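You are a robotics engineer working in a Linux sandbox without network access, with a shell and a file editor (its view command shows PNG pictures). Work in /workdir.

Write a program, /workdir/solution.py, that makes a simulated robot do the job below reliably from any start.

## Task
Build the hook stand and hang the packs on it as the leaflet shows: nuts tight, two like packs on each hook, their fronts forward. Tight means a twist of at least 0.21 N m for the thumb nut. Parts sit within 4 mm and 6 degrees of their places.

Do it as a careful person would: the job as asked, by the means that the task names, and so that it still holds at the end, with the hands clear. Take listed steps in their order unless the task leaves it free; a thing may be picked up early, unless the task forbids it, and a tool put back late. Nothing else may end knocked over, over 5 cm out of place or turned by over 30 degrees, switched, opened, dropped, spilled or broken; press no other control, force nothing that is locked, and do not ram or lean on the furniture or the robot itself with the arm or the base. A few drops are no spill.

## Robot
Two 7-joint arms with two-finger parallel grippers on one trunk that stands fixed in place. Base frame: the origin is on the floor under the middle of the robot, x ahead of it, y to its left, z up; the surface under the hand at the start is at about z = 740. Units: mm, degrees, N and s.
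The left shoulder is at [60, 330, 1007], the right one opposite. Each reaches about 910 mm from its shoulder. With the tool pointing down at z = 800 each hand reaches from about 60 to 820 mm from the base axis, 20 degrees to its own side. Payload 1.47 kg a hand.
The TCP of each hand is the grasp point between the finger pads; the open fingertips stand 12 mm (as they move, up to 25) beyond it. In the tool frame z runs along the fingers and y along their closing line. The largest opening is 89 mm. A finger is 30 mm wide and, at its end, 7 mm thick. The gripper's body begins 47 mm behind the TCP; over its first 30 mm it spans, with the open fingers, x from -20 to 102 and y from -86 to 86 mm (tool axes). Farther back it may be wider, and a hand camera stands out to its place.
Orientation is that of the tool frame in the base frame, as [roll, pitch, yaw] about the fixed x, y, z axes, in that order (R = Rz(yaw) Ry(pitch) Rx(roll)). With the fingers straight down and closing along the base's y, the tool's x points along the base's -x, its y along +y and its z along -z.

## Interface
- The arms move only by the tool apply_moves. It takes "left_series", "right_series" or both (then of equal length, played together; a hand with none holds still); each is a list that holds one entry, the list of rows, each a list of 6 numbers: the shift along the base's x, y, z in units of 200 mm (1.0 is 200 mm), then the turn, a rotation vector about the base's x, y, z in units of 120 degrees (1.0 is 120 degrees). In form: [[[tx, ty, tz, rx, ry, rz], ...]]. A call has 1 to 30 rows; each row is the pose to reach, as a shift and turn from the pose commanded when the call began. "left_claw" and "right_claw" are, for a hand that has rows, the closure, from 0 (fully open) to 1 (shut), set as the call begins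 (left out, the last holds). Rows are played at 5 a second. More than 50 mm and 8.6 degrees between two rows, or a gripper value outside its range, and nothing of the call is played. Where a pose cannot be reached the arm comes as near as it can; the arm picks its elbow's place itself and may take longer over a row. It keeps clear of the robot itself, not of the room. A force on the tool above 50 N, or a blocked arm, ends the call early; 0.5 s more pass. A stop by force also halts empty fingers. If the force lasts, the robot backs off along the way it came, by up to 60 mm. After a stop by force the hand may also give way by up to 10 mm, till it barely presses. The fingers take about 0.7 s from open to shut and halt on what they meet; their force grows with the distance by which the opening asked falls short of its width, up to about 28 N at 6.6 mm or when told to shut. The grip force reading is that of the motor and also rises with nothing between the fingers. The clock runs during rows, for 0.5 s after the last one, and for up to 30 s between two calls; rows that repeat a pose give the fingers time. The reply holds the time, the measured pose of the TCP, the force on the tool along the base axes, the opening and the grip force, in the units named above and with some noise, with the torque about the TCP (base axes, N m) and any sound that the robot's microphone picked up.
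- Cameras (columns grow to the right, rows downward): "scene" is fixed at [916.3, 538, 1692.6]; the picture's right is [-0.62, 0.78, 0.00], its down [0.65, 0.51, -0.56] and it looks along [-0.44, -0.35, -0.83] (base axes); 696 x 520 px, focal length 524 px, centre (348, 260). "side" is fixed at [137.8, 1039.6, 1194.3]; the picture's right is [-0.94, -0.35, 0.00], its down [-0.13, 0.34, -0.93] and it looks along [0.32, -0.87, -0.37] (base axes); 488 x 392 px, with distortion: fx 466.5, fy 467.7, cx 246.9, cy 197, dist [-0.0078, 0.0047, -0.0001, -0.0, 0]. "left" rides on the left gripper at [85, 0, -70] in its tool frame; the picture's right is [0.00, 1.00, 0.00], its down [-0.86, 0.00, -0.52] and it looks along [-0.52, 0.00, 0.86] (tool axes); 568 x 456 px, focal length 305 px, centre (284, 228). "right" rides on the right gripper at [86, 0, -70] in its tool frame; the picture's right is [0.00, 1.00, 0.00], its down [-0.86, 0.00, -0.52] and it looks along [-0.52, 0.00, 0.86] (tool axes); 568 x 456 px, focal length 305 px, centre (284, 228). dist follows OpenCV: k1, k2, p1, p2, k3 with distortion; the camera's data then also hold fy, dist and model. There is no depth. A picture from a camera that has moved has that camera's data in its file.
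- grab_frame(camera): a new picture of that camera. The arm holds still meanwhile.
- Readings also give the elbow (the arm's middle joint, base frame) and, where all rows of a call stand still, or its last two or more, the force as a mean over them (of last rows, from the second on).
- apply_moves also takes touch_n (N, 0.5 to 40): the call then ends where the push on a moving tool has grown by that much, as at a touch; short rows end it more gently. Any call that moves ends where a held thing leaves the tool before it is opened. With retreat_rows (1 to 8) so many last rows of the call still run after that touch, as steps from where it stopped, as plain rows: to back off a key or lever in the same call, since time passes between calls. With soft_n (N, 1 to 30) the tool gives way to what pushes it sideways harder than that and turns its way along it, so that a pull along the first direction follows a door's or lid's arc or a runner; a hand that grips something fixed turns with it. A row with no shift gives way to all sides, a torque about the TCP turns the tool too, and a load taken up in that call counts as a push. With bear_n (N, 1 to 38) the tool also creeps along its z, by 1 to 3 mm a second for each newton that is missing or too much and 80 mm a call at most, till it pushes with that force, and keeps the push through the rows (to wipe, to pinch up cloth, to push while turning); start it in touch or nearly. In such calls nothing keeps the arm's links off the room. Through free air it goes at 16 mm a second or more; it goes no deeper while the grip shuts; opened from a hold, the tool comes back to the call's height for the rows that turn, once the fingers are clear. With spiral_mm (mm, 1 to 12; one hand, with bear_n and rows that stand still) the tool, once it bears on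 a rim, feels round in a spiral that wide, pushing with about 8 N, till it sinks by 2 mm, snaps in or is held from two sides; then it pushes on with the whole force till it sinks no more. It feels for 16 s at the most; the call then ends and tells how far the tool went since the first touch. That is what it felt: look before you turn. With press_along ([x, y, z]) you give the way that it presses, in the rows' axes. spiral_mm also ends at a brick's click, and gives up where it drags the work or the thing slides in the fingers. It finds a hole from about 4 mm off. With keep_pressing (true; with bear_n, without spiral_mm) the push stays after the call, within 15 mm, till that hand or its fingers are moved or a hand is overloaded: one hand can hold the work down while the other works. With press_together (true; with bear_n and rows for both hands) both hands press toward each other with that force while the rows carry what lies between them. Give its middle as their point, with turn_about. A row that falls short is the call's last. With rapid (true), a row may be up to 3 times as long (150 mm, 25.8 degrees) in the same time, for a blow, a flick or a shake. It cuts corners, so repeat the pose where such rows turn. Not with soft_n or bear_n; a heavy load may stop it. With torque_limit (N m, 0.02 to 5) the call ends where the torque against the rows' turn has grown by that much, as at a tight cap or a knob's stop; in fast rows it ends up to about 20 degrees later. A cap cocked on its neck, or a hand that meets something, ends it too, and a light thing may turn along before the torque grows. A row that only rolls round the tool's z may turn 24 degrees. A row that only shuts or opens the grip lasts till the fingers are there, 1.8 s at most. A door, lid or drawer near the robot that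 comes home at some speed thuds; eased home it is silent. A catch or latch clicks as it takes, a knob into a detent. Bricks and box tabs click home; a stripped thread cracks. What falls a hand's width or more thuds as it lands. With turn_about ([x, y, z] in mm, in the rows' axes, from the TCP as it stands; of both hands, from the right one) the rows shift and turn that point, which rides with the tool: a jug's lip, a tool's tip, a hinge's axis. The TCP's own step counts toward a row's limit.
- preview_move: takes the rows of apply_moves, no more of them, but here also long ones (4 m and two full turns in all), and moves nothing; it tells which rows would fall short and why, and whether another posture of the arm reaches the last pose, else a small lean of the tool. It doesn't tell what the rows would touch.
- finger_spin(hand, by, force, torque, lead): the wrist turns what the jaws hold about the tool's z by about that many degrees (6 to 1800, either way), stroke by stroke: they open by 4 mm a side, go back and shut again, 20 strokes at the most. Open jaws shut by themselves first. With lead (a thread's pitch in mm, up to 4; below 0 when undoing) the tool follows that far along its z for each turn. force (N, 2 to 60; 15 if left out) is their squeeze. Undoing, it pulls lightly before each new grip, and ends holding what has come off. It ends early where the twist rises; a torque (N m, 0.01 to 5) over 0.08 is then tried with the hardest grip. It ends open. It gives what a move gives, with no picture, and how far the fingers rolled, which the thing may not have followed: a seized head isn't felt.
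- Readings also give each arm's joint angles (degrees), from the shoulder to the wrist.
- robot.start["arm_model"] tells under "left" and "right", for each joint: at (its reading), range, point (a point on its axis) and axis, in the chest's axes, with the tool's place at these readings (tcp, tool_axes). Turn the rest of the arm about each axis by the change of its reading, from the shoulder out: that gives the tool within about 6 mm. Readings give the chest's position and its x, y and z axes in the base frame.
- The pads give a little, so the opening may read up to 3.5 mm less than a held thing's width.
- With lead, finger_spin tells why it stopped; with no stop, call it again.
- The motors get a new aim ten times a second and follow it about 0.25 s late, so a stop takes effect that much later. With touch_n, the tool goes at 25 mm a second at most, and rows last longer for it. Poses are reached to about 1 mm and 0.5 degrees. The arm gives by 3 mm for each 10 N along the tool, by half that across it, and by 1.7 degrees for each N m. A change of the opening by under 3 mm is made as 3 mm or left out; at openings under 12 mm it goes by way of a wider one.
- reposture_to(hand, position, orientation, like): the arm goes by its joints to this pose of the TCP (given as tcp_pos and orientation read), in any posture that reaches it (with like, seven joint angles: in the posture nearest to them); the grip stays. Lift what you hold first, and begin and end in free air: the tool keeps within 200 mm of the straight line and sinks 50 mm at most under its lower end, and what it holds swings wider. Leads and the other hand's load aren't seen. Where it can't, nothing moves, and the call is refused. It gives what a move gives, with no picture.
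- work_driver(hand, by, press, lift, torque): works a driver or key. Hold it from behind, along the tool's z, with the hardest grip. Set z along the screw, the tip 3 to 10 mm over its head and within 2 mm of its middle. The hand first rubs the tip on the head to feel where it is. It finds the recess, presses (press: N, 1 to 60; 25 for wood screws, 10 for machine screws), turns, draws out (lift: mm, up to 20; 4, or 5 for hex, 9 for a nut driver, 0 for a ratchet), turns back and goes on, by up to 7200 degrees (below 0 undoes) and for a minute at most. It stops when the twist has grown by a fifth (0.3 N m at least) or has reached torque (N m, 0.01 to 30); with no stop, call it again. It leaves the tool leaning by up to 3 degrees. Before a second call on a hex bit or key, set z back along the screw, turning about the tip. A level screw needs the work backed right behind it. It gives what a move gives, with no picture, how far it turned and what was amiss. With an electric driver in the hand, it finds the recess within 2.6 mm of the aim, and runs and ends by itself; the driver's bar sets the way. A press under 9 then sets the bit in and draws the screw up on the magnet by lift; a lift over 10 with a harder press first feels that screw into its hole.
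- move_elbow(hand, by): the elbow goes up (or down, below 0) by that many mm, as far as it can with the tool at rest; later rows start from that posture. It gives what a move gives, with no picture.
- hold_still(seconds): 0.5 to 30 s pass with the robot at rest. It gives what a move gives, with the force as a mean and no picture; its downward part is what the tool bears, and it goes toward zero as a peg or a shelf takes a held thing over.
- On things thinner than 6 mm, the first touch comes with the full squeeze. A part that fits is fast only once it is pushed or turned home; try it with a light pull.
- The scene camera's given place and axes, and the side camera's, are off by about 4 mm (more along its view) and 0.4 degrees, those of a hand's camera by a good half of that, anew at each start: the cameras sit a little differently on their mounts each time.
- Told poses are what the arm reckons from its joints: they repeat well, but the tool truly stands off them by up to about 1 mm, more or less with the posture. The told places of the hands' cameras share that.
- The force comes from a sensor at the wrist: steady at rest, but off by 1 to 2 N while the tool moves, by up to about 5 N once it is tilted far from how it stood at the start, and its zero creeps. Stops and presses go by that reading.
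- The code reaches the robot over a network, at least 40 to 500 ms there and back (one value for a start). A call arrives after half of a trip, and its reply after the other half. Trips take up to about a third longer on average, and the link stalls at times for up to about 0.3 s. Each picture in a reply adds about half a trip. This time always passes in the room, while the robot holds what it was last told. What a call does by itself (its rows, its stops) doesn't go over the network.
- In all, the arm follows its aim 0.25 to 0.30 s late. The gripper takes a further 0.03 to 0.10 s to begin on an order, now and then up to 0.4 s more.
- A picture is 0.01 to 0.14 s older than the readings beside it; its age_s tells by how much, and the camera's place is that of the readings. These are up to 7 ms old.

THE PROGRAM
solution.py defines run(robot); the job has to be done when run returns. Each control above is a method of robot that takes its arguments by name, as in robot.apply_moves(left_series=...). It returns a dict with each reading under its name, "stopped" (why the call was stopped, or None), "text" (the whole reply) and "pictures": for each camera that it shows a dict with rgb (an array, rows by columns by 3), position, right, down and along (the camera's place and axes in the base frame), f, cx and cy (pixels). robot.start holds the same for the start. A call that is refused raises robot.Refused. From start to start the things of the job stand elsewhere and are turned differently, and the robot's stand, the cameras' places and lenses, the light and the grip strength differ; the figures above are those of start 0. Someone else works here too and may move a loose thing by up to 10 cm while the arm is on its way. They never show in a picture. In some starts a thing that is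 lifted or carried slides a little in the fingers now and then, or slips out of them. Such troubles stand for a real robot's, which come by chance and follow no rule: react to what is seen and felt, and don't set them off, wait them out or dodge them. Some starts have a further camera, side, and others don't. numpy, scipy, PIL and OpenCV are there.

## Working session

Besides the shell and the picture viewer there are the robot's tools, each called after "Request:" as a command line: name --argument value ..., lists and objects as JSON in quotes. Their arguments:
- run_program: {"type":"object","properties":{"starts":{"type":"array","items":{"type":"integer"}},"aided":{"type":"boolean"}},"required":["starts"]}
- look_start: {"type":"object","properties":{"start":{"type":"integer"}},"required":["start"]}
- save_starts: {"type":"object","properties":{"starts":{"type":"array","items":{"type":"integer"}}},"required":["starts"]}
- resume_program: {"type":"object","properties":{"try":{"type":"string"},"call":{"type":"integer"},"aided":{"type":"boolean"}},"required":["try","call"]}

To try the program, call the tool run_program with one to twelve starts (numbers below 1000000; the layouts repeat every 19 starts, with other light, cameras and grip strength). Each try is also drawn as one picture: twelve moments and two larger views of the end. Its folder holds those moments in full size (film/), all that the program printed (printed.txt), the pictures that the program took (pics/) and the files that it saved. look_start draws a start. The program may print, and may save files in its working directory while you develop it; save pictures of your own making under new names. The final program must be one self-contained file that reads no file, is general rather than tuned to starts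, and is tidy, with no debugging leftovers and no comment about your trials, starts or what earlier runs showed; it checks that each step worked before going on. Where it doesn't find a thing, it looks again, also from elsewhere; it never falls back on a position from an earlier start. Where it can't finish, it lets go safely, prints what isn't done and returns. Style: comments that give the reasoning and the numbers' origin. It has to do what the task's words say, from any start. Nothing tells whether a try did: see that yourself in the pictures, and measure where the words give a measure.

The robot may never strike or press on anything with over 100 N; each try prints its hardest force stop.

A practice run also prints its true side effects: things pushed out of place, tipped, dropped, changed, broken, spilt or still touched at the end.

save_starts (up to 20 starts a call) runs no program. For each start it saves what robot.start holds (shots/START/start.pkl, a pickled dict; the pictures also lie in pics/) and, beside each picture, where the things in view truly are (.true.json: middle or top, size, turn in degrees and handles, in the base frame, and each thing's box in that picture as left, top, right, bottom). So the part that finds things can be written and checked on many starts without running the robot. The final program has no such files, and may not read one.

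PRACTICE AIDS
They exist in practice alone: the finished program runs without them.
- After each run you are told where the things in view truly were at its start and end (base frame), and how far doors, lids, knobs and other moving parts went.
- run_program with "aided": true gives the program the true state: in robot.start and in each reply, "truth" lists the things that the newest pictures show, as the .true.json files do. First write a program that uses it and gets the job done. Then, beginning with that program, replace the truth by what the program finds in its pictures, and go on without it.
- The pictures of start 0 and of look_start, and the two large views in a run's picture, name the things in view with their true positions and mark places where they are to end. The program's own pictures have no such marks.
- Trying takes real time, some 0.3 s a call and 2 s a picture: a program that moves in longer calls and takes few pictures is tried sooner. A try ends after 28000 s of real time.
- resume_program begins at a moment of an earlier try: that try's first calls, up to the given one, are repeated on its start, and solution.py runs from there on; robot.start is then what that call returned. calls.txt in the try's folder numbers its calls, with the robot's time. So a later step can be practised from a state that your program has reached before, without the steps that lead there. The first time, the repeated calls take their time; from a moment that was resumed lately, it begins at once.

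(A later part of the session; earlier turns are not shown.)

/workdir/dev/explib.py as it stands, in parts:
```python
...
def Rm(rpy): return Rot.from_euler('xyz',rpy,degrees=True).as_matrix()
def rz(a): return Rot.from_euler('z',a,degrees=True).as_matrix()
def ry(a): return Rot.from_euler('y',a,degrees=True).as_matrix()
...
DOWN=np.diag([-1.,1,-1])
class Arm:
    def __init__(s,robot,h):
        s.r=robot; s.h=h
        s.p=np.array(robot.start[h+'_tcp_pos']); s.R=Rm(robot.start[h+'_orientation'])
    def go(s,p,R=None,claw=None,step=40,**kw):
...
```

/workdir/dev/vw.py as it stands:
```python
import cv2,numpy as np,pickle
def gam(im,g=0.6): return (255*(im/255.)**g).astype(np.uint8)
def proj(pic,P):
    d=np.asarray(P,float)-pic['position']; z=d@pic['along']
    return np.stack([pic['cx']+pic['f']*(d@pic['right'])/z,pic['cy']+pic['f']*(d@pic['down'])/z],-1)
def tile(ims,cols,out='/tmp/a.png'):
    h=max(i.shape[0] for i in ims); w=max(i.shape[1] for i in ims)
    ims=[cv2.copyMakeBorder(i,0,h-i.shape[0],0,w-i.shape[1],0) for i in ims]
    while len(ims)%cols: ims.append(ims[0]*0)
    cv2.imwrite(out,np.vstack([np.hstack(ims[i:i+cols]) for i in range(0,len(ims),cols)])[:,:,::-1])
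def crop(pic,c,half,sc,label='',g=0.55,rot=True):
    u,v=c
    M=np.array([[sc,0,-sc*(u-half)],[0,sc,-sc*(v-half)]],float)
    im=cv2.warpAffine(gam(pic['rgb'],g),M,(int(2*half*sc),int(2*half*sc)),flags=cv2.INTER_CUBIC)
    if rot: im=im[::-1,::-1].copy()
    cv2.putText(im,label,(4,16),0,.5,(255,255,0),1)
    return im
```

```bash
mkdir -p /workdir/src; cd /workdir; cat > src/a_geom.py <<'E'
import itertools

import cv2
import numpy as np
from scipy import ndimage
from scipy.spatial.transform import Rotation

EX, EY, EZ = np.eye(3)


# ---------------------------------------------------------------- poses (4 x 4 matrices, mm, degrees)

def turn(axis, degrees):
    return Rotation.from_rotvec(np.asarray(axis, float) * degrees, degrees=True).as_matrix()


def pose(p=(0, 0, 0), R=None):
    T = np.eye(4)
    T[:3, 3] = p
    if R is not None:
        T[:3, :3] = R
    return T


def flat_pose(x, y, z, yaw):
    return pose((x, y, z), turn(EZ, yaw))


def inv(T):
    return pose(-T[:3, :3].T @ T[:3, 3], T[:3, :3].T)


def carry(T, P):
    """Points of a frame, given in the frame around it."""
    return np.asarray(P, float) @ T[:3, :3].T + T[:3, 3]


def shifted(T, d):
    return pose(T[:3, 3] + d, T[:3, :3])


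def turned(T, R, about):
    return pose(about + R @ (T[:3, 3] - about), R @ T[:3, :3])


def rotvec(R):
    return Rotation.from_matrix(R).as_rotvec(degrees=True)


def from_rotvec(v):
    return Rotation.from_rotvec(v, degrees=True).as_matrix()


def norm(v):
    return np.linalg.norm(v, axis=-1)


def unit(v):
    v = np.asarray(v, float)
    return v / np.maximum(norm(v)[..., None], 1e-9)


def wrap(a, period=360.0):
    return (a + period / 2) % period - period / 2


def heading(v):
    return np.degrees(np.arctan2(v[1], v[0]))


def angle(a, b):
    return np.degrees(np.arccos(np.clip(unit(a) @ unit(b), -1, 1)))


def yaw_of(T):
    return heading(T[:3, 0])


def tilt_of(T):
    return angle(T[:3, 2], EZ)


def apart(A, B):
    """Distance and angle between two poses."""
    return norm(A[:3, 3] - B[:3, 3]), norm(rotvec(A[:3, :3] @ B[:3, :3].T))


# ---------------------------------------------------------------- shapes

class Solid:
    """A convex prism: a counter-clockwise outline drawn out from z0 to z1, in the frame T."""

    def __init__(self, outline, z0, z1, T=np.eye(4), smooth=False):
        outline = np.asarray(outline, float)
        n = len(outline)
        side = unit(np.roll(outline, -1, 0) - outline)
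        normals = np.vstack([np.c_[side[:, 1], -side[:, 0], np.zeros(n)], -EZ, EZ])
        self.V = carry(T, np.vstack([np.c_[outline, np.full(n, z)] for z in (z0, z1)]))
        self.N = normals @ T[:3, :3].T
        self.D = (self.V @ self.N.T).max(0)
        # An edge is (corner, corner, face, face, only seen as an outline).
        self.edges = []
        for i in range(n):
            j = (i + 1) % n
            self.edges += [(i, j, i, n, False), (n + i, n + j, i, n + 1, False), (j, n + j, i, j, smooth)]

    def distance(self, P):
        """Lower bound of the distance of points from the solid; below 0 inside."""
        return (P @ self.N.T - self.D).max(-1)

    def entry(self, origin, rays, grow=0.0):
        """Where rays enter the solid, in units of their length; inf where they miss."""
        room = self.D + grow - self.N @ origin
        rate = rays @ self.N.T
        rate = np.where(np.abs(rate) < 1e-9, 1e-9, rate)
        t = room / rate
        near = np.where(rate < 0, t, 0.0).max(-1)
        far = np.where(rate > 0, t, np.inf).min(-1)
        return np.where(near < far, near, np.inf)


def rectangle(x0, x1, y0, y1):
    return [(x0, y0), (x1, y0), (x1, y1), (x0, y1)]


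def circle(r, n=16):
    a = np.arange(n) * 2 * np.pi / n
    return np.c_[r * np.cos(a), r * np.sin(a)]


def box(x0, x1, y0, y1, z0, z1):
    return Solid(rectangle(x0, x1, y0, y1), z0, z1)


def rod(a, b, r):
    a, b = np.asarray(a, float), np.asarray(b, float)
    z = unit(b - a)
    x = unit(np.cross(z, np.eye(3)[np.argmin(np.abs(z))]))
    return Solid(circle(r), 0, norm(b - a), pose(a, np.c_[x, np.cross(z, x), z]), smooth=True)


def drawn(outline, T):
    """Edges of an outline that lies in a face (the x-y plane of T): a print or the rim of a hole."""
    P = carry(T, np.c_[np.asarray(outline, float), np.zeros(len(outline))])
    return [(a, b, T[:3, 2], T[:3, 2], False) for a, b in zip(P, np.roll(P, -1, 0))]


class Shape:
    """Solids, with points strung along all edges that a picture may show."""

    def __init__(self, solids, lines=(), step=2.0, plain=()):
        self.solids = list(solids) + list(plain)
        self.V = np.vstack([s.V for s in self.solids])
        self.middle = (self.V.min(0) + self.V.max(0)) / 2
        self.radius = norm(self.V - self.middle).max()
        edges = [(s.V[a], s.V[b], s.N[f], s.N[g], smooth, s) for s in solids for a, b, f, g, smooth in s.edges]
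        rows = []
        for a, b, f, g, smooth, own in edges + [line + (None,) for line in lines]:
            n = max(1, int(round(norm(b - a) / step)))
            P = a + np.outer((np.arange(n) + 0.5) / n, b - a)
            keep = np.ones(n, bool)
            for other in self.solids if own else ():
                # Where two solids are joined there is no edge.
                if other is not own:
                    keep &= (other.distance(P + 0.2 * f) > 0.01) & (other.distance(P + 0.2 * g) > 0.01)
            rows += [np.r_[p, unit(b - a), f, g, smooth] for p in P[keep]]
        rows = np.array(rows).reshape(-1, 13)
        self.P, self.T, self.F, self.G = (rows[:, i:i + 3] for i in (0, 3, 6, 9))
        self.smooth = rows[:, 12] > 0

    def distance(self, P):
        return np.min([s.distance(P) for s in self.solids], 0)

    def entry(self, T, origin, rays, grow=0.0):
        """As Solid.entry, for the shape standing at T."""
        o, rays = carry(inv(T), origin), rays @ T[:3, :3]
        t = np.full(len(rays), np.inf)
        near = norm(np.cross(self.middle - o, unit(rays))) < self.radius + 2 * max(grow, 0)
        if near.any():
            t[near] = np.min([s.entry(o, rays[near], grow) for s in self.solids], 0)
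        return t
E
cat > dev/fitlib.py <<'E'
import sys; sys.path.insert(0,'/workdir/src'); sys.path.insert(0,'/workdir/dev')
from a_geom import *
from vw import tile,gam
import pickle
from scipy.optimize import least_squares
MOUNT=pose([85.6,0,-70],np.array([[0,1,0],unit([-.856,0,-.517]),unit([-.517,0,.856])]).T)
class V:
    def __init__(s,l):
        p=l['pic']; s.hand=l['hand']; s.rgb=p['rgb']; s.f=p['f']; s.c=np.array([p['cx'],p['cy']])-.5
        Rc=Rotation.from_matrix(np.array([p['right'],p['down'],p['along']]).T).as_matrix()
        s.tool=pose(l['read'][s.hand+'_tcp_pos'],Rc@MOUNT[:3,:3].T)
        s.img=cv2.GaussianBlur(np.sqrt(s.rgb.astype(np.float32)+4)*16,(0,0),.6)
        s.set(np.zeros(6))
        s.mask=np.ones(s.rgb.shape[:2],bool)
        if l.get('open',True):
            m=np.zeros(s.rgb.shape[:2],np.uint8)
            pl=np.array([(128,272),(166,272),(178,325),(150,456),(0,456),(0,390),(70,365)])
            cv2.fillPoly(m,[pl,np.c_[568-pl[:,0],pl[:,1]]],1); m[415:]=1
            s.mask=cv2.dilate(m,np.ones((21,21),np.uint8))==0
    def set(s,c): s.T=s.tool@MOUNT@pose(c[:3],from_rotvec(c[3:]))
    def proj(s,P):
        q=carry(inv(s.T),P); return s.c+s.f*q[...,:2]/q[...,2:]
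def visible(v,sh,T,others=()):
    o=carry(inv(T),v.T[:3,3]); d=unit(o-sh.P)
    a=(d*sh.F).sum(1); b=(d*sh.G).sum(1)
    ok=np.where(sh.smooth,a*b<0,np.maximum(a,b)>0.05)
    P=carry(T,sh.P); uv=v.proj(P)
    ok&=(uv>8).all(1)&(uv[:,0]<560)&(uv[:,1]<448)&(carry(inv(v.T),P)[:,2]>20)
    i=np.flatnonzero(ok); i=i[v.mask[uv[i,1].astype(int),uv[i,0].astype(int)]]
    r=P[i]-v.T[:3,3]
    t=sh.entry(T,v.T[:3,3],r,-.15)
    for s2,T2 in others: t=np.minimum(t,s2.entry(T2,v.T[:3,3],r,2))
    return i[t>=1]
def match(v,P,Tn,w):
    uv=v.proj(P); t=unit(v.proj(P+.1*Tn)-uv); n=np.c_[-t[:,1],t[:,0]]
    s=np.arange(-w-1.5,w+1.6,.5)
    pr=0
    for k in(-1,0,1):
        q=(uv[:,None]+s[None,:,None]*n[:,None]+k*1.2*t[:,None]).astype(np.float32)
        pr=pr+cv2.remap(v.img,q[...,0],q[...,1],cv2.INTER_LINEAR,borderMode=cv2.BORDER_REPLICATE)/3
    g=norm(pr[:,2:]-pr[:,:-2]); s=s[1:-1]
    pk=(g[:,1:-1]>=g[:,:-2])&(g[:,1:-1]>g[:,2:])
    sc=pk*g[:,1:-1]*np.exp(-.5*(s[1:-1]/(.7*w))**2)
    j=sc.argmax(1)+1; r=np.arange(len(P)); a,b,c=g[r,j-1],g[r,j],g[r,j+1]
    off=s[j]+.25*(a-c)/np.minimum(a-2*b+c,-1e-6)
    wt=np.clip((b-3)/10,0,1)*(sc.max(1)>0)
    return uv+np.where(wt>0,off,0)[:,None]*n,n,wt
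def devfit(views,make,dims,T,free,dof,cal,calfree=False,ws=(8,5,3,2,2),others=(),verbose=True):
    dims=dict(dims); hands=sorted({v.hand for v in views})
    for w in ws:
        sh=make(dims); M=[]
        for v in views:
            v.set(cal[v.hand]); i=visible(v,sh,T,others)
            if len(i)<3: continue
            M.append((v,i)+match(v,carry(T,sh.P[i]),sh.T[i]@T[:3,:3].T,w))
        dP=[]
        for k in free:
            for e in (1e-3,-1e-3):
                s2=make({**dims,k:dims[k]+e})
                if len(s2.P)==len(sh.P): dP.append((s2.P-sh.P)/e); break
            else: dP.append(sh.P*0); print('stuck',k)
        nd=len(dof); nf=len(free)
        def un(x):
            d=np.zeros(6); d[dof]=x[:nd]
            T2=pose(T[:3,3]+d[:3],from_rotvec(d[3:])@T[:3,:3])
            c={h:cal[h]+(x[nd+nf+6*k:nd+nf+6*k+6] if calfree else 0) for k,h in enumerate(hands)}
            return T2,c
        def res(x):
            T2,c=un(x); P=sh.P+sum(a*b for a,b in zip(x[nd:nd+nf],dP)); o=[]
            for v,i,q,n,wt in M:
                v.set(c[v.hand]); o.append(((v.proj(carry(T2,P[i]))-q)*n).sum(1)*wt)
            return np.concatenate(o+[x*.05])
        r=least_squares(res,np.zeros(nd+nf+6*len(hands)*calfree),loss='cauchy',f_scale=w/5)
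        T,c=un(r.x); cal.update(c)
        for k,d in zip(free,r.x[nd:]): dims[k]+=d
    if verbose:
        print('rms',np.median(np.abs(r.fun[r.fun!=0])).round(3),'pose',T[:3,3].round(2),'yaw',yaw_of(T).round(2),'tilt',tilt_of(T).round(2),{k:round(float(dims[k]),2) for k in free})
        if calfree: print({h:cal[h].round(2) for h in hands})
    return dims,T
def show(v,sh,T,c=None,half=100,sc=2,lab=''):
    c=v.proj(carry(T,sh.middle)) if c is None else np.array(c)
    M=np.array([[sc,0,-sc*(c[0]-half)],[0,sc,-sc*(c[1]-half)]],float)
    im=cv2.warpAffine(gam(v.rgb,.55),M,(int(2*half*sc),)*2,flags=cv2.INTER_CUBIC)
    i=visible(v,sh,T)
    for u in (v.proj(carry(T,sh.P[i]))-c+half)*sc: cv2.circle(im,tuple(np.round(u*16).astype(int)),12,(255,0,0),-1,cv2.LINE_AA,4)
    im=im[::-1,::-1].copy(); cv2.putText(im,lab,(4,16),0,.5,(255,255,0),1)
    return im
def ortho(v,T,x0,x1,y0,y1,res=.25):
    X,Y=np.meshgrid(np.arange(x0,x1,res),np.arange(y1,y0,-res))
    uv=v.proj(carry(T,np.stack([X,Y,0*X],-1))).astype(np.float32)
    im=cv2.remap(gam(v.rgb,.6),uv[...,0],uv[...,1],cv2.INTER_CUBIC)
    for x in range(int(np.ceil(x0/10)*10),int(x1),10):
        u=int((x-x0)/res); cv2.line(im,(u,0),(u,6),(255,0,0)); 
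        if x%20==0 or res<.2: cv2.putText(im,str(x),(u-10,18),0,.35,(255,0,0))
    for y in range(int(np.ceil(y0/10)*10),int(y1),10):
        u=int((y1-y)/res); cv2.line(im,(0,u),(6,u),(255,0,0)); cv2.putText(im,str(y),(8,u+4),0,.35,(255,0,0))
    return im
E
python3 - <<'E'
import sys; sys.path.insert(0,'dev')
from fitlib import *
log=pickle.load(open('dev/exp1.pkl','rb')); W=[V(l) for l in log]
a=ortho(W[33],flat_pose(447,38,745,-94),-175,175,-80,80,.35)
b=ortho(W[16],flat_pose(303,8,760,83-180),-175,175,-15,15,.35)
c=ortho(W[10],flat_pose(447,38,779,-94),-170,-120,25,80,.18)
d=ortho(W[25],flat_pose(393,506,740,62)@pose(R=np.c_[-EY,EZ,-EX]),-55,55,-5,40,.16)
e=ortho(W[43],flat_pose(525,-310,740,-88)@pose(R=np.c_[EX,EZ,-EY]),-35,35,40,105,.18)
tile([np.vstack([a,b]),d],1); A=cv2.imread('/tmp/a.png')[:,:,::-1][:a.shape[0]+b.shape[0]+d.shape[0]]
tile([c,e],1); B=cv2.imread('/tmp/a.png')[:,:,::-1]
tile([A,B],2); cv2.imwrite('/tmp/a.png',cv2.imread('/tmp/a.png')[:,:1400])
E
```

```text
(no output)
```

View /tmp/a.png

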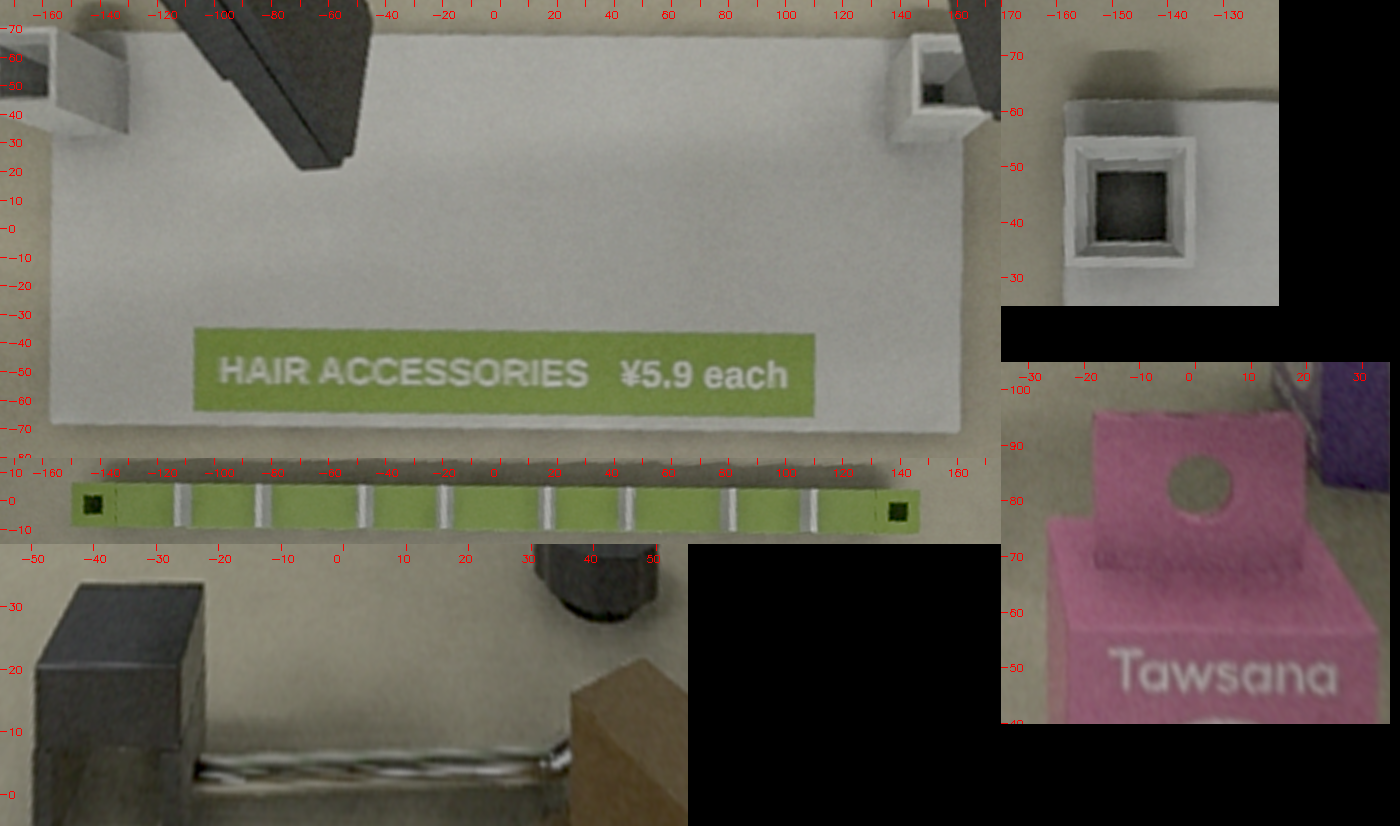

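```bash
cd /workdir; cat > dev/m1.py <<'E'
import sys; sys.path.insert(0,'dev')
from fitlib import *
log=pickle.load(open('dev/exp1.pkl','rb')); W=[V(l) for l in log]
def mbase(d):
    S=[box(-d['L'],d['L'],-d['W'],d['W'],0,d['t'])]; ln=drawn(rectangle(-d['lx'],d['lx'],d['l0'],d['l1']),pose((0,0,d['t'])))
    for s in(-1,1):
        x=s*d['sx']; y=d['sy']; o=d['so']; i=d['si']
        S.append(box(x-o,x+o,y-o,y+o,d['t'],d['h'])); ln+=drawn(rectangle(x-i,x+i,y-i,y+i),pose((0,0,d['h'])))
    return Shape(S,ln,3.)
D=dict(L=162,W=70,t=5,lx=110,l0=-65,l1=-35,sx=146,sy=46,so=12,si=10,h=39)
cal={'left':np.zeros(6),'right':np.zeros(6)}
T0=flat_pose(447,38,740,-94.3)
for h,idx in(('left',range(0,12)),('right',range(32,39))):
    vs=[W[i] for i in idx]
    d,T=devfit(vs,mbase,D,T0,[],[0,1,5],cal,True,ws=(10,8,6,4))
    d,T=devfit(vs,mbase,D,T,list(D),[0,1,2,5],cal,True,ws=(4,3,2,2,1.5))
    if h=='left': tile([show(W[i],mbase(d),T,(284,228),hf,200/hf) for i,hf in((0,200),(2,200),(4,200),(7,70),(9,70),(11,70))],3)
pickle.dump(cal,open('dev/cal0.pkl','wb'))
E
time python3 dev/m1.py
```

```text
rms 0.474 pose [447.54  37.58 740.  ] yaw -94.1 tilt 0.0 {}
{'left': array([-0.88,  1.17, -8.01, -0.27, -0.07, -0.23])}
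rms 0.228 pose [447.69  38.03 743.06] yaw -94.26 tilt 0.0 {'L': 161.07, 'W': 69.34, 't': 3.84, 'lx': 109.9, 'l0': -64.92, 'l1': -35.17, 'sx': 145.96, 'sy': 44.94, 'so': 12.44, 'si': 10.46, 'h': 36.14}
{'left': array([-0.94,  1.94, -8.29, -0.26, -0.06, -0.08])}
rms 0.419 pose [447.43  38.3  740.  ] yaw -94.33 tilt 0.0 {}
{'right': array([ 0.06,  0.72, -3.87, -0.04,  0.25, -0.17])}
rms 0.225 pose [446.81  35.63 745.37] yaw -94.34 tilt 0.0 {'L': 154.78, 'W': 66.71, 't': 1.36, 'lx': 105.48, 'l0': -62.08, 'l1': -33.73, 'sx': 139.9, 'sy': 43.24, 'so': 12.0, 'si': 9.87, 'h': 32.78}
{'right': array([ 0.26,  1.92,  6.9 ,  0.04,  0.22, -0.19])}
real	0m4.415s
user	0m6.957s
sys	0m0.220s
```

View /tmp/a.png

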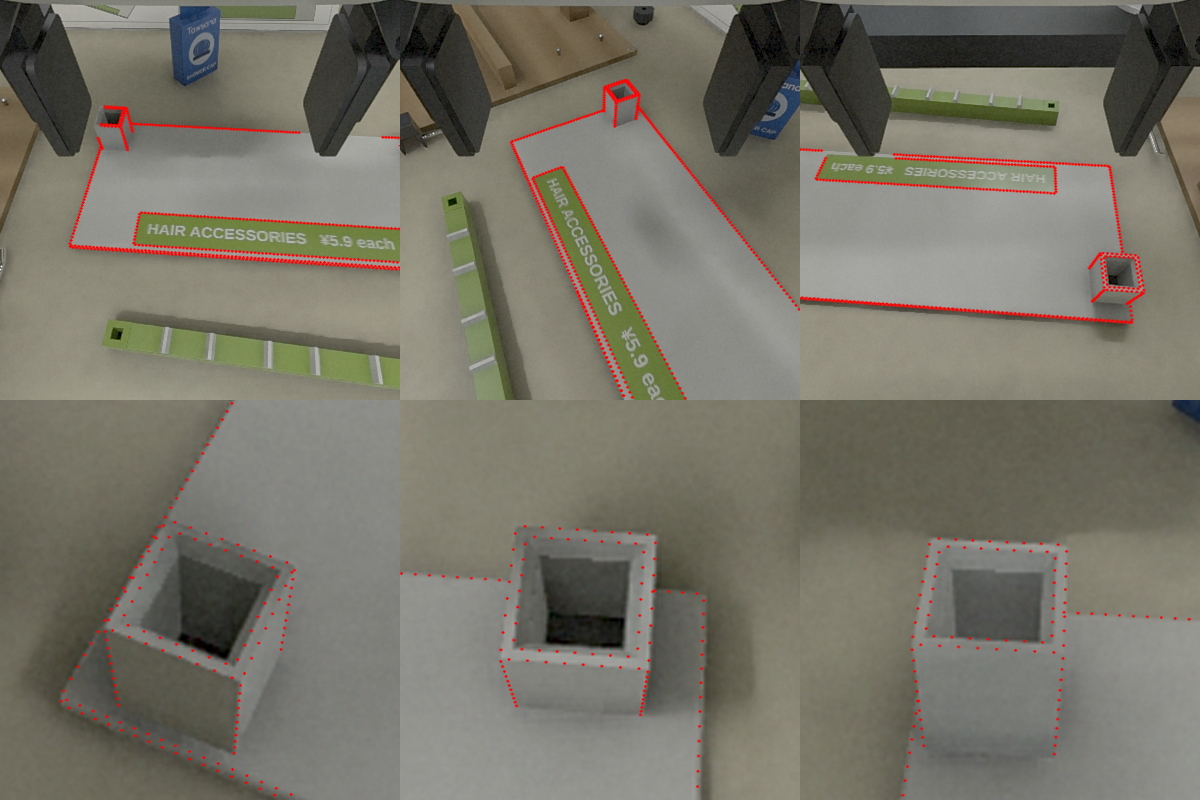

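```bash
cd /workdir; cat > dev/m2.py <<'E'
import sys; sys.path.insert(0,'dev')
from fitlib import *
log=pickle.load(open('dev/exp1.pkl','rb')); W=[V(l) for l in log]
def mbase(d):
    S=[box(-d['L'],d['L'],-d['W'],d['W'],d['b'],d['t'])]; ln=drawn(rectangle(-d['lx'],d['lx'],d['l0'],d['l1']),pose((0,0,d['t'])))
    for s in(-1,1):
        x=s*d['sx']; y=d['sy']; o=d['so']; i=d['si']
        S.append(box(x-o,x+o,y-o,y+o,d['t'],d['h'])); ln+=drawn(rectangle(x-i,x+i,y-i,y+i),pose((0,0,d['h'])))
    return Shape(S,ln,3.)
D=dict(L=161.1,W=69.3,b=3,t=7,lx=110,l0=-65,l1=-35,sx=146,sy=45,so=12.45,si=10.45,h=39)
cal=pickle.load(open('dev/cal0.pkl','rb')); cal['right']=np.array([0,1,-4,0,.2,-.2])
T0=flat_pose(447.5,38,740,-94.3)
for h,idx in(('left',range(0,12)),('right',range(32,39))):
    vs=[W[i] for i in idx]
    d,T=devfit(vs,mbase,D,T0,[],[0,1,2,5],cal,True,ws=(5,4,3,2,2))
    d,T=devfit(vs,mbase,D,T,['L','W','b','t','so','si','sy','l0','l1'],[0,1,2,3,4,5],cal,True,ws=(2,2,1.5))
pickle.dump(cal,open('dev/cal0b.pkl','wb'))
ims=[]
def mbar(d):
    S=[box(-d['L'],d['L'],-d['w'],d['w'],0,d['h'])]; ln=[]
    for s in(-1,1): ln+=drawn(rectangle(s*d['hx']-d['hr'],s*d['hx']+d['hr'],-d['hr'],d['hr']),pose((0,0,d['h'])))
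    for c in(-1.5,-.5,.5,1.5):
        for s in(-1,1):
            x=c*d['p']+s*d['g']
            S.append(Solid([(x-d['rb'],d['h']),(x+d['rb'],d['h']),(x+d['rt'],d['rh']),(x-d['rt'],d['rh'])],-d['w'],d['w'],pose(R=np.c_[EX,EZ,-EY])))
    return Shape(S,ln,2.)
D=dict(L=154,w=8,h=20,hx=146,hr=3.6,p=66,g=15,rb=3,rt=1,rh=24)
d,T=devfit(W[12:17],mbar,D,flat_pose(303,8,740,-97),[],[0,1,5],cal,ws=(8,5,3))
d,T=devfit(W[12:17],mbar,D,T,list(D),[0,1,5],cal,ws=(3,3,2,2,1.5))
ims+=[show(W[i],mbar(d),T,(284,228),70,2.5) for i in(12,13,14,15)]
def mhook(d):
    w=d['w']; S=[box(-w,w,-d['o'],d['o'],d['c'],d['h']),box(-w,w,-d['o'],-d['i'],0,d['c']),box(-w,w,d['i'],d['o'],0,d['c'])]
    S+=[rod((0,-d['o'],d['z0']),(0,-d['k'],d['z1']),d['r']),rod((0,-d['k'],d['z1']),(0,-d['e'],d['z2']),d['r'])]
    return Shape(S,(),1.5)
D=dict(w=10,o=11.5,i=8.5,c=19,h=32,z0=5,z1=5,z2=10,k=72,e=83,r=2.2)
T0=flat_pose(393,506,740,62)@pose((0,36,0))
d,T=devfit(W[22:27],mhook,D,T0,[],[0,1,5],cal,ws=(8,5,3))
d,T=devfit(W[22:27],mhook,D,T,list(D),[0,1,5],cal,ws=(4,3,3,2,2,1.5))
ims+=[show(W[i],mhook(d),T,None,100,1.75) for i in(22,23,24,25)]
def mpack(d):
    S=[box(-d['w'],d['w'],-d['t'],d['t'],0,d['h']),box(-d['tw'],d['tw'],-d['tt'],d['tt'],d['h'],d['H'])]; ln=[]
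    for s in(-1,1): ln+=drawn(circle(d['r'])+(0,d['hz']),pose((0,-s*d['tt'],0),np.c_[s*EX,EZ,-s*EY]))
    return Shape(S,ln,2.)
D=dict(w=26,t=11,h=70,tw=20,tt=1,H=98,r=6,hz=85)
d,T=devfit(W[39:44],mpack,D,flat_pose(525,-310,740,-88),[],[0,1,5],cal,ws=(8,5,3))
d,T=devfit(W[39:44],mpack,D,T,list(D),[0,1,5],cal,ws=(4,3,3,2,2,1.5))
ims+=[show(W[i],mpack(d),T,None,100,1.75) for i in(40,43)]
def mpost(d):
    return Shape([box(-d['w'],d['w'],-d['w'],d['w'],0,d['h']),rod((0,0,d['h']),(0,0,d['H']),d['r'])],(),2.)
D=dict(w=8,h=128,H=159,r=3)
for y in(380,450):
    d,T=devfit(W[27:32],mpost,D,flat_pose(555,y,748,-90),[],[0,1,5],cal,ws=(6,4,3))
    d,T=devfit(W[27:32],mpost,D,T,list(D),[0,1,3,4,5],cal,ws=(4,3,3,2,2,1.5))
ims+=[show(W[i],mpost(d),T,None,100,1.75) for i in(30,27)]
tile(ims,4)
E
time python3 dev/m2.py
```

```text
rms 0.241 pose [447.64  38.   739.89] yaw -94.26 tilt 0.0 {}
{'left': array([-0.97,  1.83, -8.22, -0.28, -0.06, -0.06])}
rms 0.206 pose [447.75  37.99 740.5 ] yaw -94.23 tilt 0.23 {'L': 161.15, 'W': 69.4, 'b': 2.56, 't': 6.38, 'so': 12.45, 'si': 10.48, 'sy': 44.8, 'l0': -64.97, 'l1': -35.26}
{'left': array([-0.97,  1.92, -8.47, -0.27, -0.06, -0.09])}
rms 0.262 pose [447.73  37.95 740.62] yaw -94.41 tilt 0.0 {}
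{'right': array([ 0.58,  2.02, -4.7 ,  0.  ,  0.16, -0.13])}
rms 0.221 pose [447.57  38.04 740.66] yaw -94.35 tilt 0.05 {'L': 161.5, 'W': 69.61, 'b': 4.62, 't': 6.2, 'so': 12.52, 'si': 10.31, 'sy': 45.09, 'l0': -64.8, 'l1': -35.2}
{'right': array([ 0.25,  1.93, -4.59,  0.03,  0.22, -0.18])}
rms 0.351 pose [303.68   8.47 740.  ] yaw -97.41 tilt 0.0 {}
rms 0.206 pose [303.79   8.69 740.  ] yaw -97.4 tilt 0.0 {'L': 153.9, 'w': 7.79, 'h': 20.05, 'hx': 146.0, 'hr': 3.49, 'p': 65.96, 'g': 14.49, 'rb': 2.84, 'rt': 1.11, 'rh': 24.29}
rms 0.527 pose [361.54 522.47 740.  ] yaw 62.63 tilt 0.0 {}
rms 0.304 pose [361.56 522.47 740.  ] yaw 62.19 tilt 0.0 {'w': 9.8, 'o': 11.35, 'i': 8.59, 'c': 19.12, 'h': 31.53, 'z0': 4.68, 'z1': 6.17, 'z2': 11.64, 'k': 70.57, 'e': 80.71, 'r': 1.3}
rms 0.45 pose [ 525.31 -309.58  740.  ] yaw -88.92 tilt 0.0 {}
rms 0.275 pose [ 525.4  -309.57  740.  ] yaw -88.97 tilt 0.0 {'w': 25.77, 't': 10.72, 'h': 70.21, 'tw': 18.85, 'tt': 0.95, 'H': 99.04, 'r': 5.97, 'hz': 86.04}
rms 0.278 pose [554.74 380.48 748.  ] yaw -89.16 tilt 0.0 {}
rms 0.216 pose [554.79 380.25 748.  ] yaw -89.07 tilt 0.13 {'w': 7.96, 'h': 127.49, 'H': 157.51, 'r': 2.98}
rms 0.311 pose [554.63 450.58 748.  ] yaw -90.58 tilt 0.0 {}
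rms 0.235 pose [554.33 450.54 748.  ] yaw -90.84 tilt 0.17 {'w': 7.98, 'h': 127.3, 'H': 159.01, 'r': 2.12}
real	0m8.762s
user	0m13.712s
sys	0m0.292s
```

View /tmp/a.png

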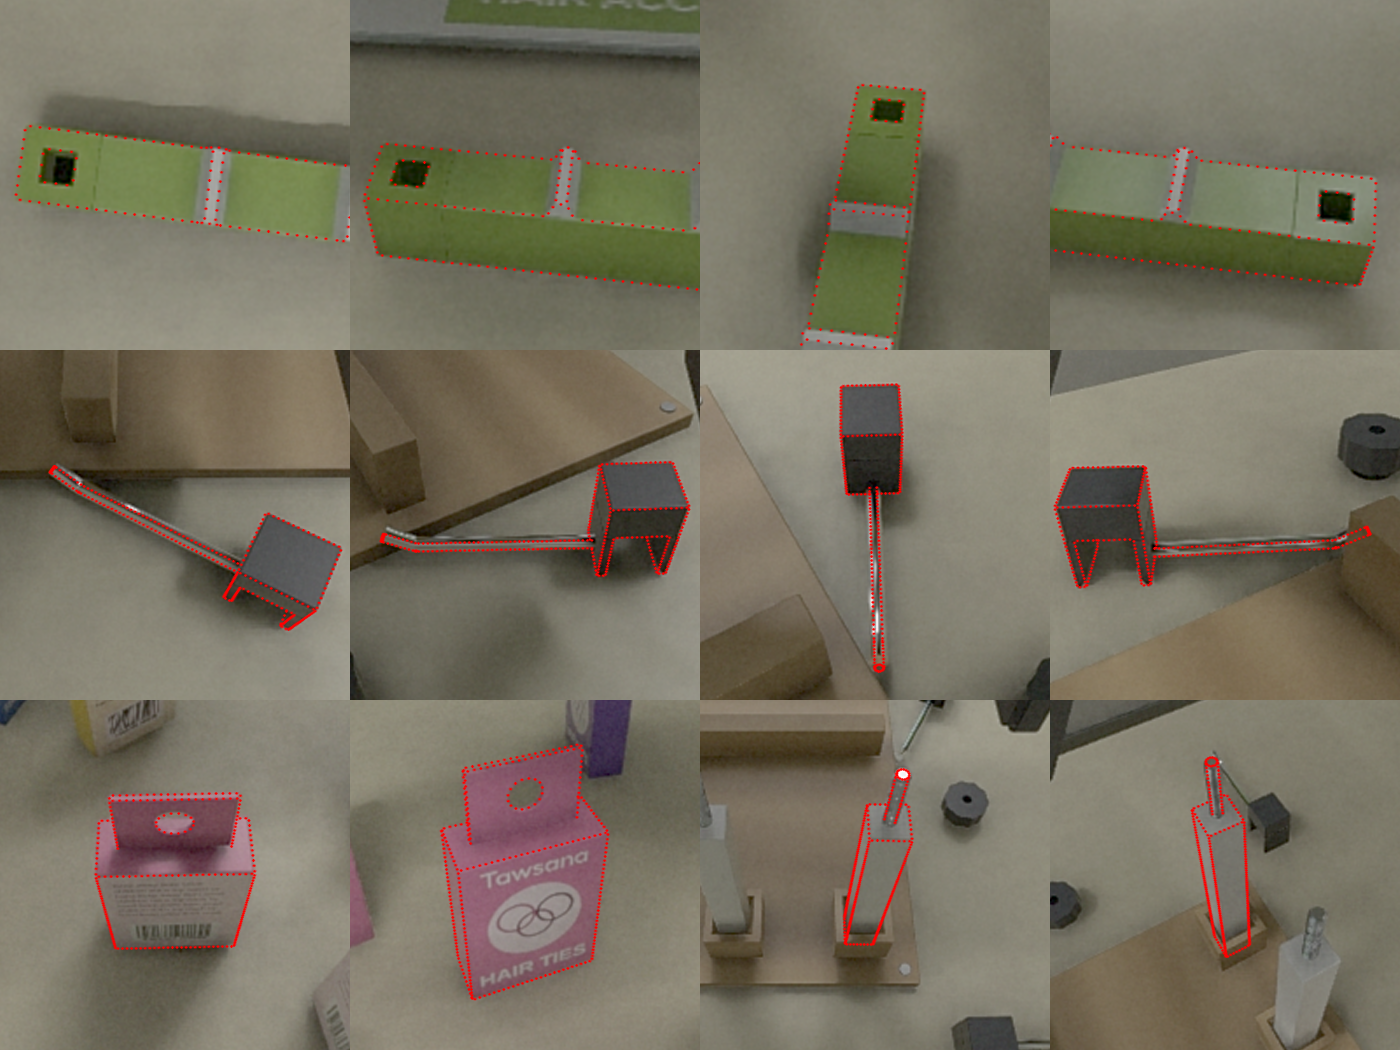

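```bash
cd /workdir
cat > dev/m3.py <<'E'
import sys; sys.path.insert(0,'dev')
from fitlib import *
log=pickle.load(open('dev/exp1.pkl','rb')); W=[V(l) for l in log]
cal=pickle.load(open('dev/cal0b.pkl','rb'))
for v in W: v.set(cal[v.hand])
H=flat_pose(361.56,522.47,740,62.19)
ims=[ortho(W[23],H@pose(R=np.c_[-EY,EZ,-EX]),-15,95,-8,25,.12),ortho(W[25],H@pose(R=np.c_[-EY,EZ,-EX]),-15,95,-8,25,.12),ortho(W[26],H@pose((0,0,6),np.c_[-EY,EX,EZ]),-15,95,-12,12,.12)]
U=flat_pose(275,373,740,128)
# nut from view 25
v=W[25]
def tri(obs):
    A=0;b=0
    for v,u in obs:
        d=unit(v.T[:3,:3]@np.r_[(np.array(u)-v.c)/v.f,1]); M=np.eye(3)-np.outer(d,d); A=A+M; b=b+M@v.T[:3,3]
    return np.linalg.solve(A,b)
cu=lambda x,y:(284+110-x/1.8,228+110-y/1.8)
p=tri([(W[25],cu(1515-1188,509-396)),(W[26],cu(1941-1584,434-396)),(W[29],cu(859-792,1055-792)),(W[30],cu(1558-1188,981-792))]); print(p)
N=flat_pose(p[0],p[1],740,60)
a=ortho(W[25],N@pose(R=np.c_[-EY,EZ,-EX]),-22,22,-15,35,.12); b=ortho(W[26],N@pose((0,0,p[2]-740)),-22,22,-25,25,.12)
ims.append(np.hstack([a,b]))
A=np.vstack([cv2.copyMakeBorder(i,0,0,0,920-i.shape[1],0) for i in ims])
# leaflet
v=W[45]; im=v.rgb
B=cv2.resize(gam(im)[::-1,::-1][130:300,20:480],None,fx=2.3,fy=2.3,interpolation=cv2.INTER_CUBIC)
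C=ortho(W[30],flat_pose(555,415,748,-90),-70,150,-160,50,.3)
tile([A,np.vstack([B,cv2.copyMakeBorder(C,0,0,0,B.shape[1]-C.shape[1],0)])],2)
E
time python3 dev/m3.py
```

```text
[469.40375212 525.08149713 758.44585024]
real	0m1.106s
user	0m0.963s
sys	0m0.322s
```

View /tmp/a.png

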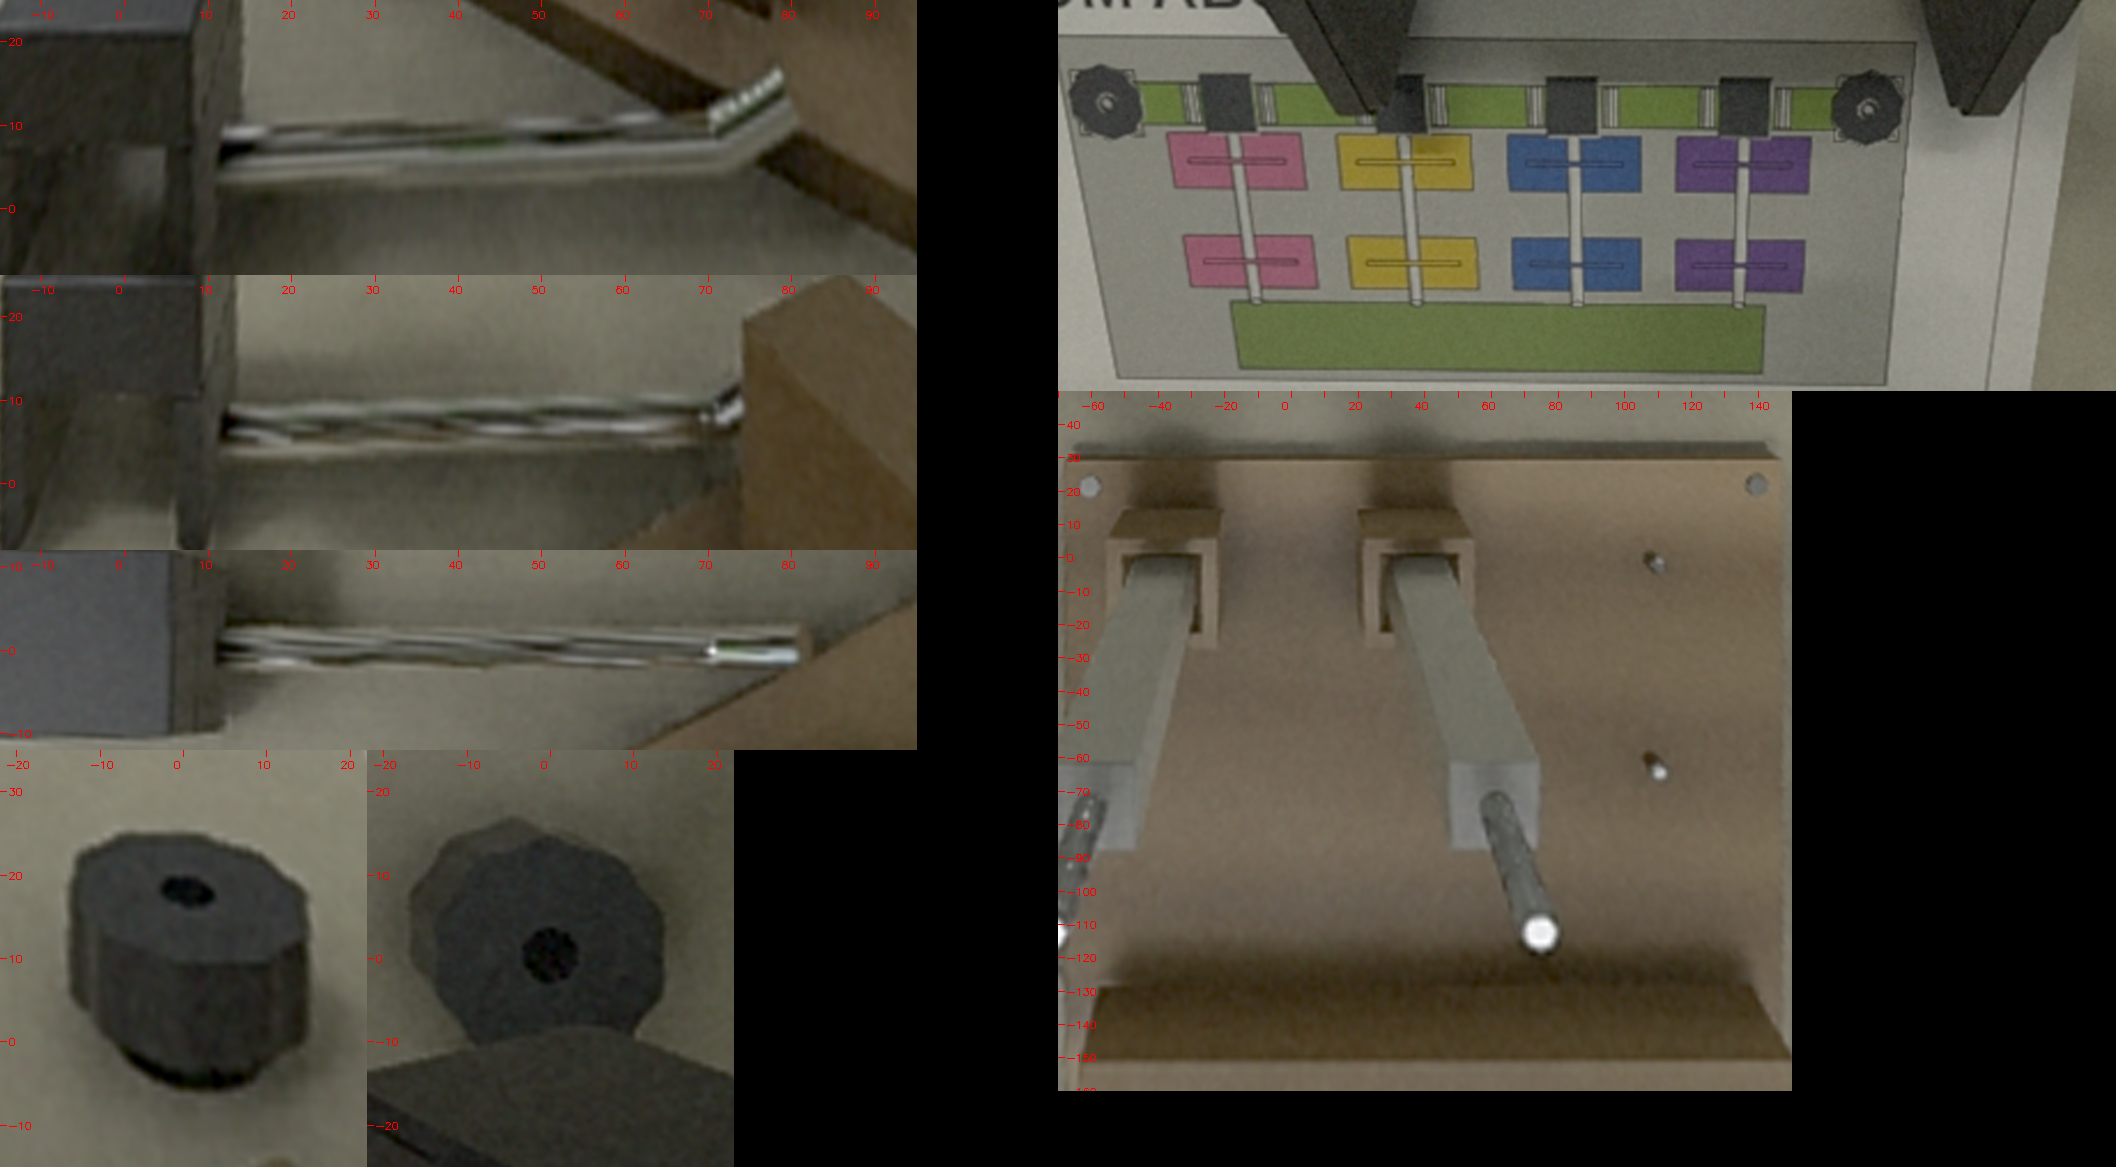

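```bash
cd /workdir; python3 - <<'E'
import cv2,numpy as np
a=np.float32([(1105,102),(1866,107),(1231,301),(1764,306),(1762,373),(1240,368),(1915,43),(1886,385),(1117,378)]);b=np.float32([(-146,45),(146,45),(-110,-35),(110,-35),(110,-65),(-110,-65),(162,70),(162,-70),(-162,-70)])
H,_=cv2.findHomography(a,b)
print(cv2.perspectiveTransform(np.float32([[(1743,165),(1740,266),(1240,160),(1250,261),(1408,162),(1414,263),(1740,308),(1745,135),(1745,77)]]),H)[0].round(1)-[0,45])
print((cv2.perspectiveTransform(a[None],H)[0]-b).round(1).T)
E
cat dev/explib.py > solution.py; cat >> solution.py <<'E'
def run(robot):
    L=Arm(robot,'left'); R=Arm(robot,'right'); log=[]
    def snap(A,tag):
        r=robot.hold_still(seconds=0.5)
        pic=robot.grab_frame(camera=A.h)['pictures'][A.h]
        log.append(dict(tag=tag,hand=A.h,pic=pic,open=False,read={k:v for k,v in r.items() if k!='pictures'}))
    R.go([450,-250,1050]); R.go([450,-250,1050],rz(90)@DOWN);R.go([450,-150,1050],rz(90)@ry(-59)@DOWN)
    r=robot.reposture_to(hand='left',position=[450,150,1000],orientation=[180,0,180],like=[20,-10,0,120,0,70,-160])
    L.p=np.array(r['left_tcp_pos']); L.R=Rm(r['left_orientation'])
    L.go([450,120,970],DOWN)
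    snap(R,'side'); 
    L.go(L.p,claw=.8); snap(R,'side')
    L.go(L.p,rz(90)@DOWN)
    for c in (0,.2,.37,.42,.6,.8,.9,1):
        r=L.go(L.p,claw=c); snap(R,'front'); snap(L,'own'); print(c,log[-1]['read']['left_opening'],log[-1]['read']['left_grasp_force'])
    L.go([450,250,920],rz(0)@DOWN,claw=0); snap(R,'far')
    L.go([450,250,920],rz(90)@DOWN,claw=0); snap(R,'far')
    pickle.dump(log,open('exp2.pkl','wb'))
E
```

```text
[[ 99.19999695 -22.10000038]
 [ 99.19999695 -63.20000076]
 [-97.5        -21.89999962]
 [-99.19999695 -63.        ]
 [-31.79999924 -22.10000038]
 [-32.79999924 -63.20000076]
 [ 99.69999695 -81.20000076]
 [ 99.59999847 -10.40000153]
 [ 99.          11.5       ]]
[[-0.2 -0.3  0.7 -0.4 -0.2  0.2  0.4  0.4 -0.5]
 [-0.   0.7 -0.2 -0.2 -0.   0.1 -0.5  0.   0. ]]
```

Request:
run_program --starts '[0]' --aided true

```text
start 0: the program ran to its end; ended at 62 s after 57 calls; force stops 0; side effects: none; picture: runs/005_start0/film.png
truly, at the start (base frame, mm): hook stand base middle [447.0, 38.0, 759.0], turned -94.0 degrees; square post middle [555.0, 450.0, 827.0], turned -90.0 degrees; square post middle [555.0, 380.0, 827.0], turned -90.0 degrees; crossbar middle [303.0, 8.0, 752.0], turned 83.0 degrees; saddle hook middle [393.0, 506.0, 756.0], turned 62.0 degrees; hair tie pack middle [525.0, -310.0, 789.0], turned -88.0 degrees; hair tie pack middle [579.0, -237.0, 789.0], turned -169.0 degrees; saddle hook middle [275.0, 373.0, 787.0], turned 128.0 degrees; hair clip pack middle [408.0, -336.0, 789.0], turned -56.0 degrees; hair clip pack middle [305.0, -235.0, 789.0], turned -17.0 degrees; saddle hook middle [615.0, 546.0, 756.0], turned -179.0 degrees; shower cap pack middle [380.0, -403.0, 789.0], turned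 156.0 degrees; shower cap pack middle [618.0, 102.0, 789.0], turned -51.0 degrees; saddle hook middle [341.0, 254.0, 756.0], turned 88.0 degrees; hair net pack middle [657.0, -403.0, 789.0], turned 173.0 degrees; hair net pack middle [448.0, -199.0, 789.0], turned -28.0 degrees
truly, at the end (base frame, mm): hook stand base middle [447.0, 38.0, 759.0], turned -94.0 degrees; square post middle [555.0, 450.0, 827.0], turned -90.0 degrees; square post middle [555.0, 380.0, 827.0], turned -90.0 degrees; crossbar middle [303.0, 8.0, 752.0], turned 83.0 degrees; saddle hook middle [393.0, 506.0, 756.0], turned 62.0 degrees; hair tie pack middle [525.0, -310.0, 789.0], turned -88.0 degrees; hair tie pack middle [579.0, -237.0, 789.0], turned -169.0 degrees; saddle hook middle [275.0, 373.0, 787.0], turned 128.0 degrees; hair clip pack middle [408.0, -336.0, 789.0], turned -56.0 degrees; hair clip pack middle [305.0, -235.0, 789.0], turned -17.0 degrees; saddle hook middle [615.0, 546.0, 756.0], turned -179.0 degrees; shower cap pack middle [380.0, -403.0, 789.0], turned 156.0 degrees; shower cap pack middle [618.0, 102.0, 789.0], turned -51.0 degrees; saddle hook middle [341.0, 254.0, 756.0], turned 88.0 degrees; hair net pack middle [657.0, -403.0, 789.0], turned 173.0 degrees; hair net pack middle [448.0, -199.0, 789.0], turned -28.0 degrees
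!! None [ 450. -150. 1050.] [ 449.2 -208.5 1050.6]
0 88.9 0.0
0.2 71.0 0.1
0.37 56.2 0.0
0.42 51.9 0.0
0.6 35.9 0.1
0.8 17.9 0.0
0.9 8.2 0.0
1 0.0 22.7
```

```bash
cd /workdir; cp runs/005*/exp2.pkl dev/; python3 - <<'E'
import sys; sys.path.insert(0,'dev')
from fitlib import *
log=pickle.load(open('dev/exp2.pkl','rb')); W=[V(l) for l in log]
cal=pickle.load(open('dev/cal0b.pkl','rb'))
for v in W: v.set(cal[v.hand])
def TL(i):
    r=log[i]['read']; return pose(r['left_tcp_pos'],Rotation.from_euler('xyz',r['left_orientation'],degrees=True).as_matrix())
F=lambda x: pose((x,0,0),np.c_[EY,-EZ,-EX]); S=lambda y: pose((0,y,0),np.c_[EX,-EZ,EY])
a=[ortho(W[i],TL(i)@F(15),-95,95,-35,75,.3) for i in(2,6,12)]
b=[ortho(W[1],TL(1)@S(-15),-60,130,-35,150,.3),ortho(W[18],TL(18)@S(0),-100,150,-35,330,.6),ortho(W[19],TL(19)@F(0),-125,125,-35,330,.6)]
tile([np.hstack(a),np.hstack([x[:600] for x in b])],1)
cv2.imwrite('/tmp/a.png',cv2.imread('/tmp/a.png')[np.r_[0:367,600:1200]])
E
```

```text
(no output)
```

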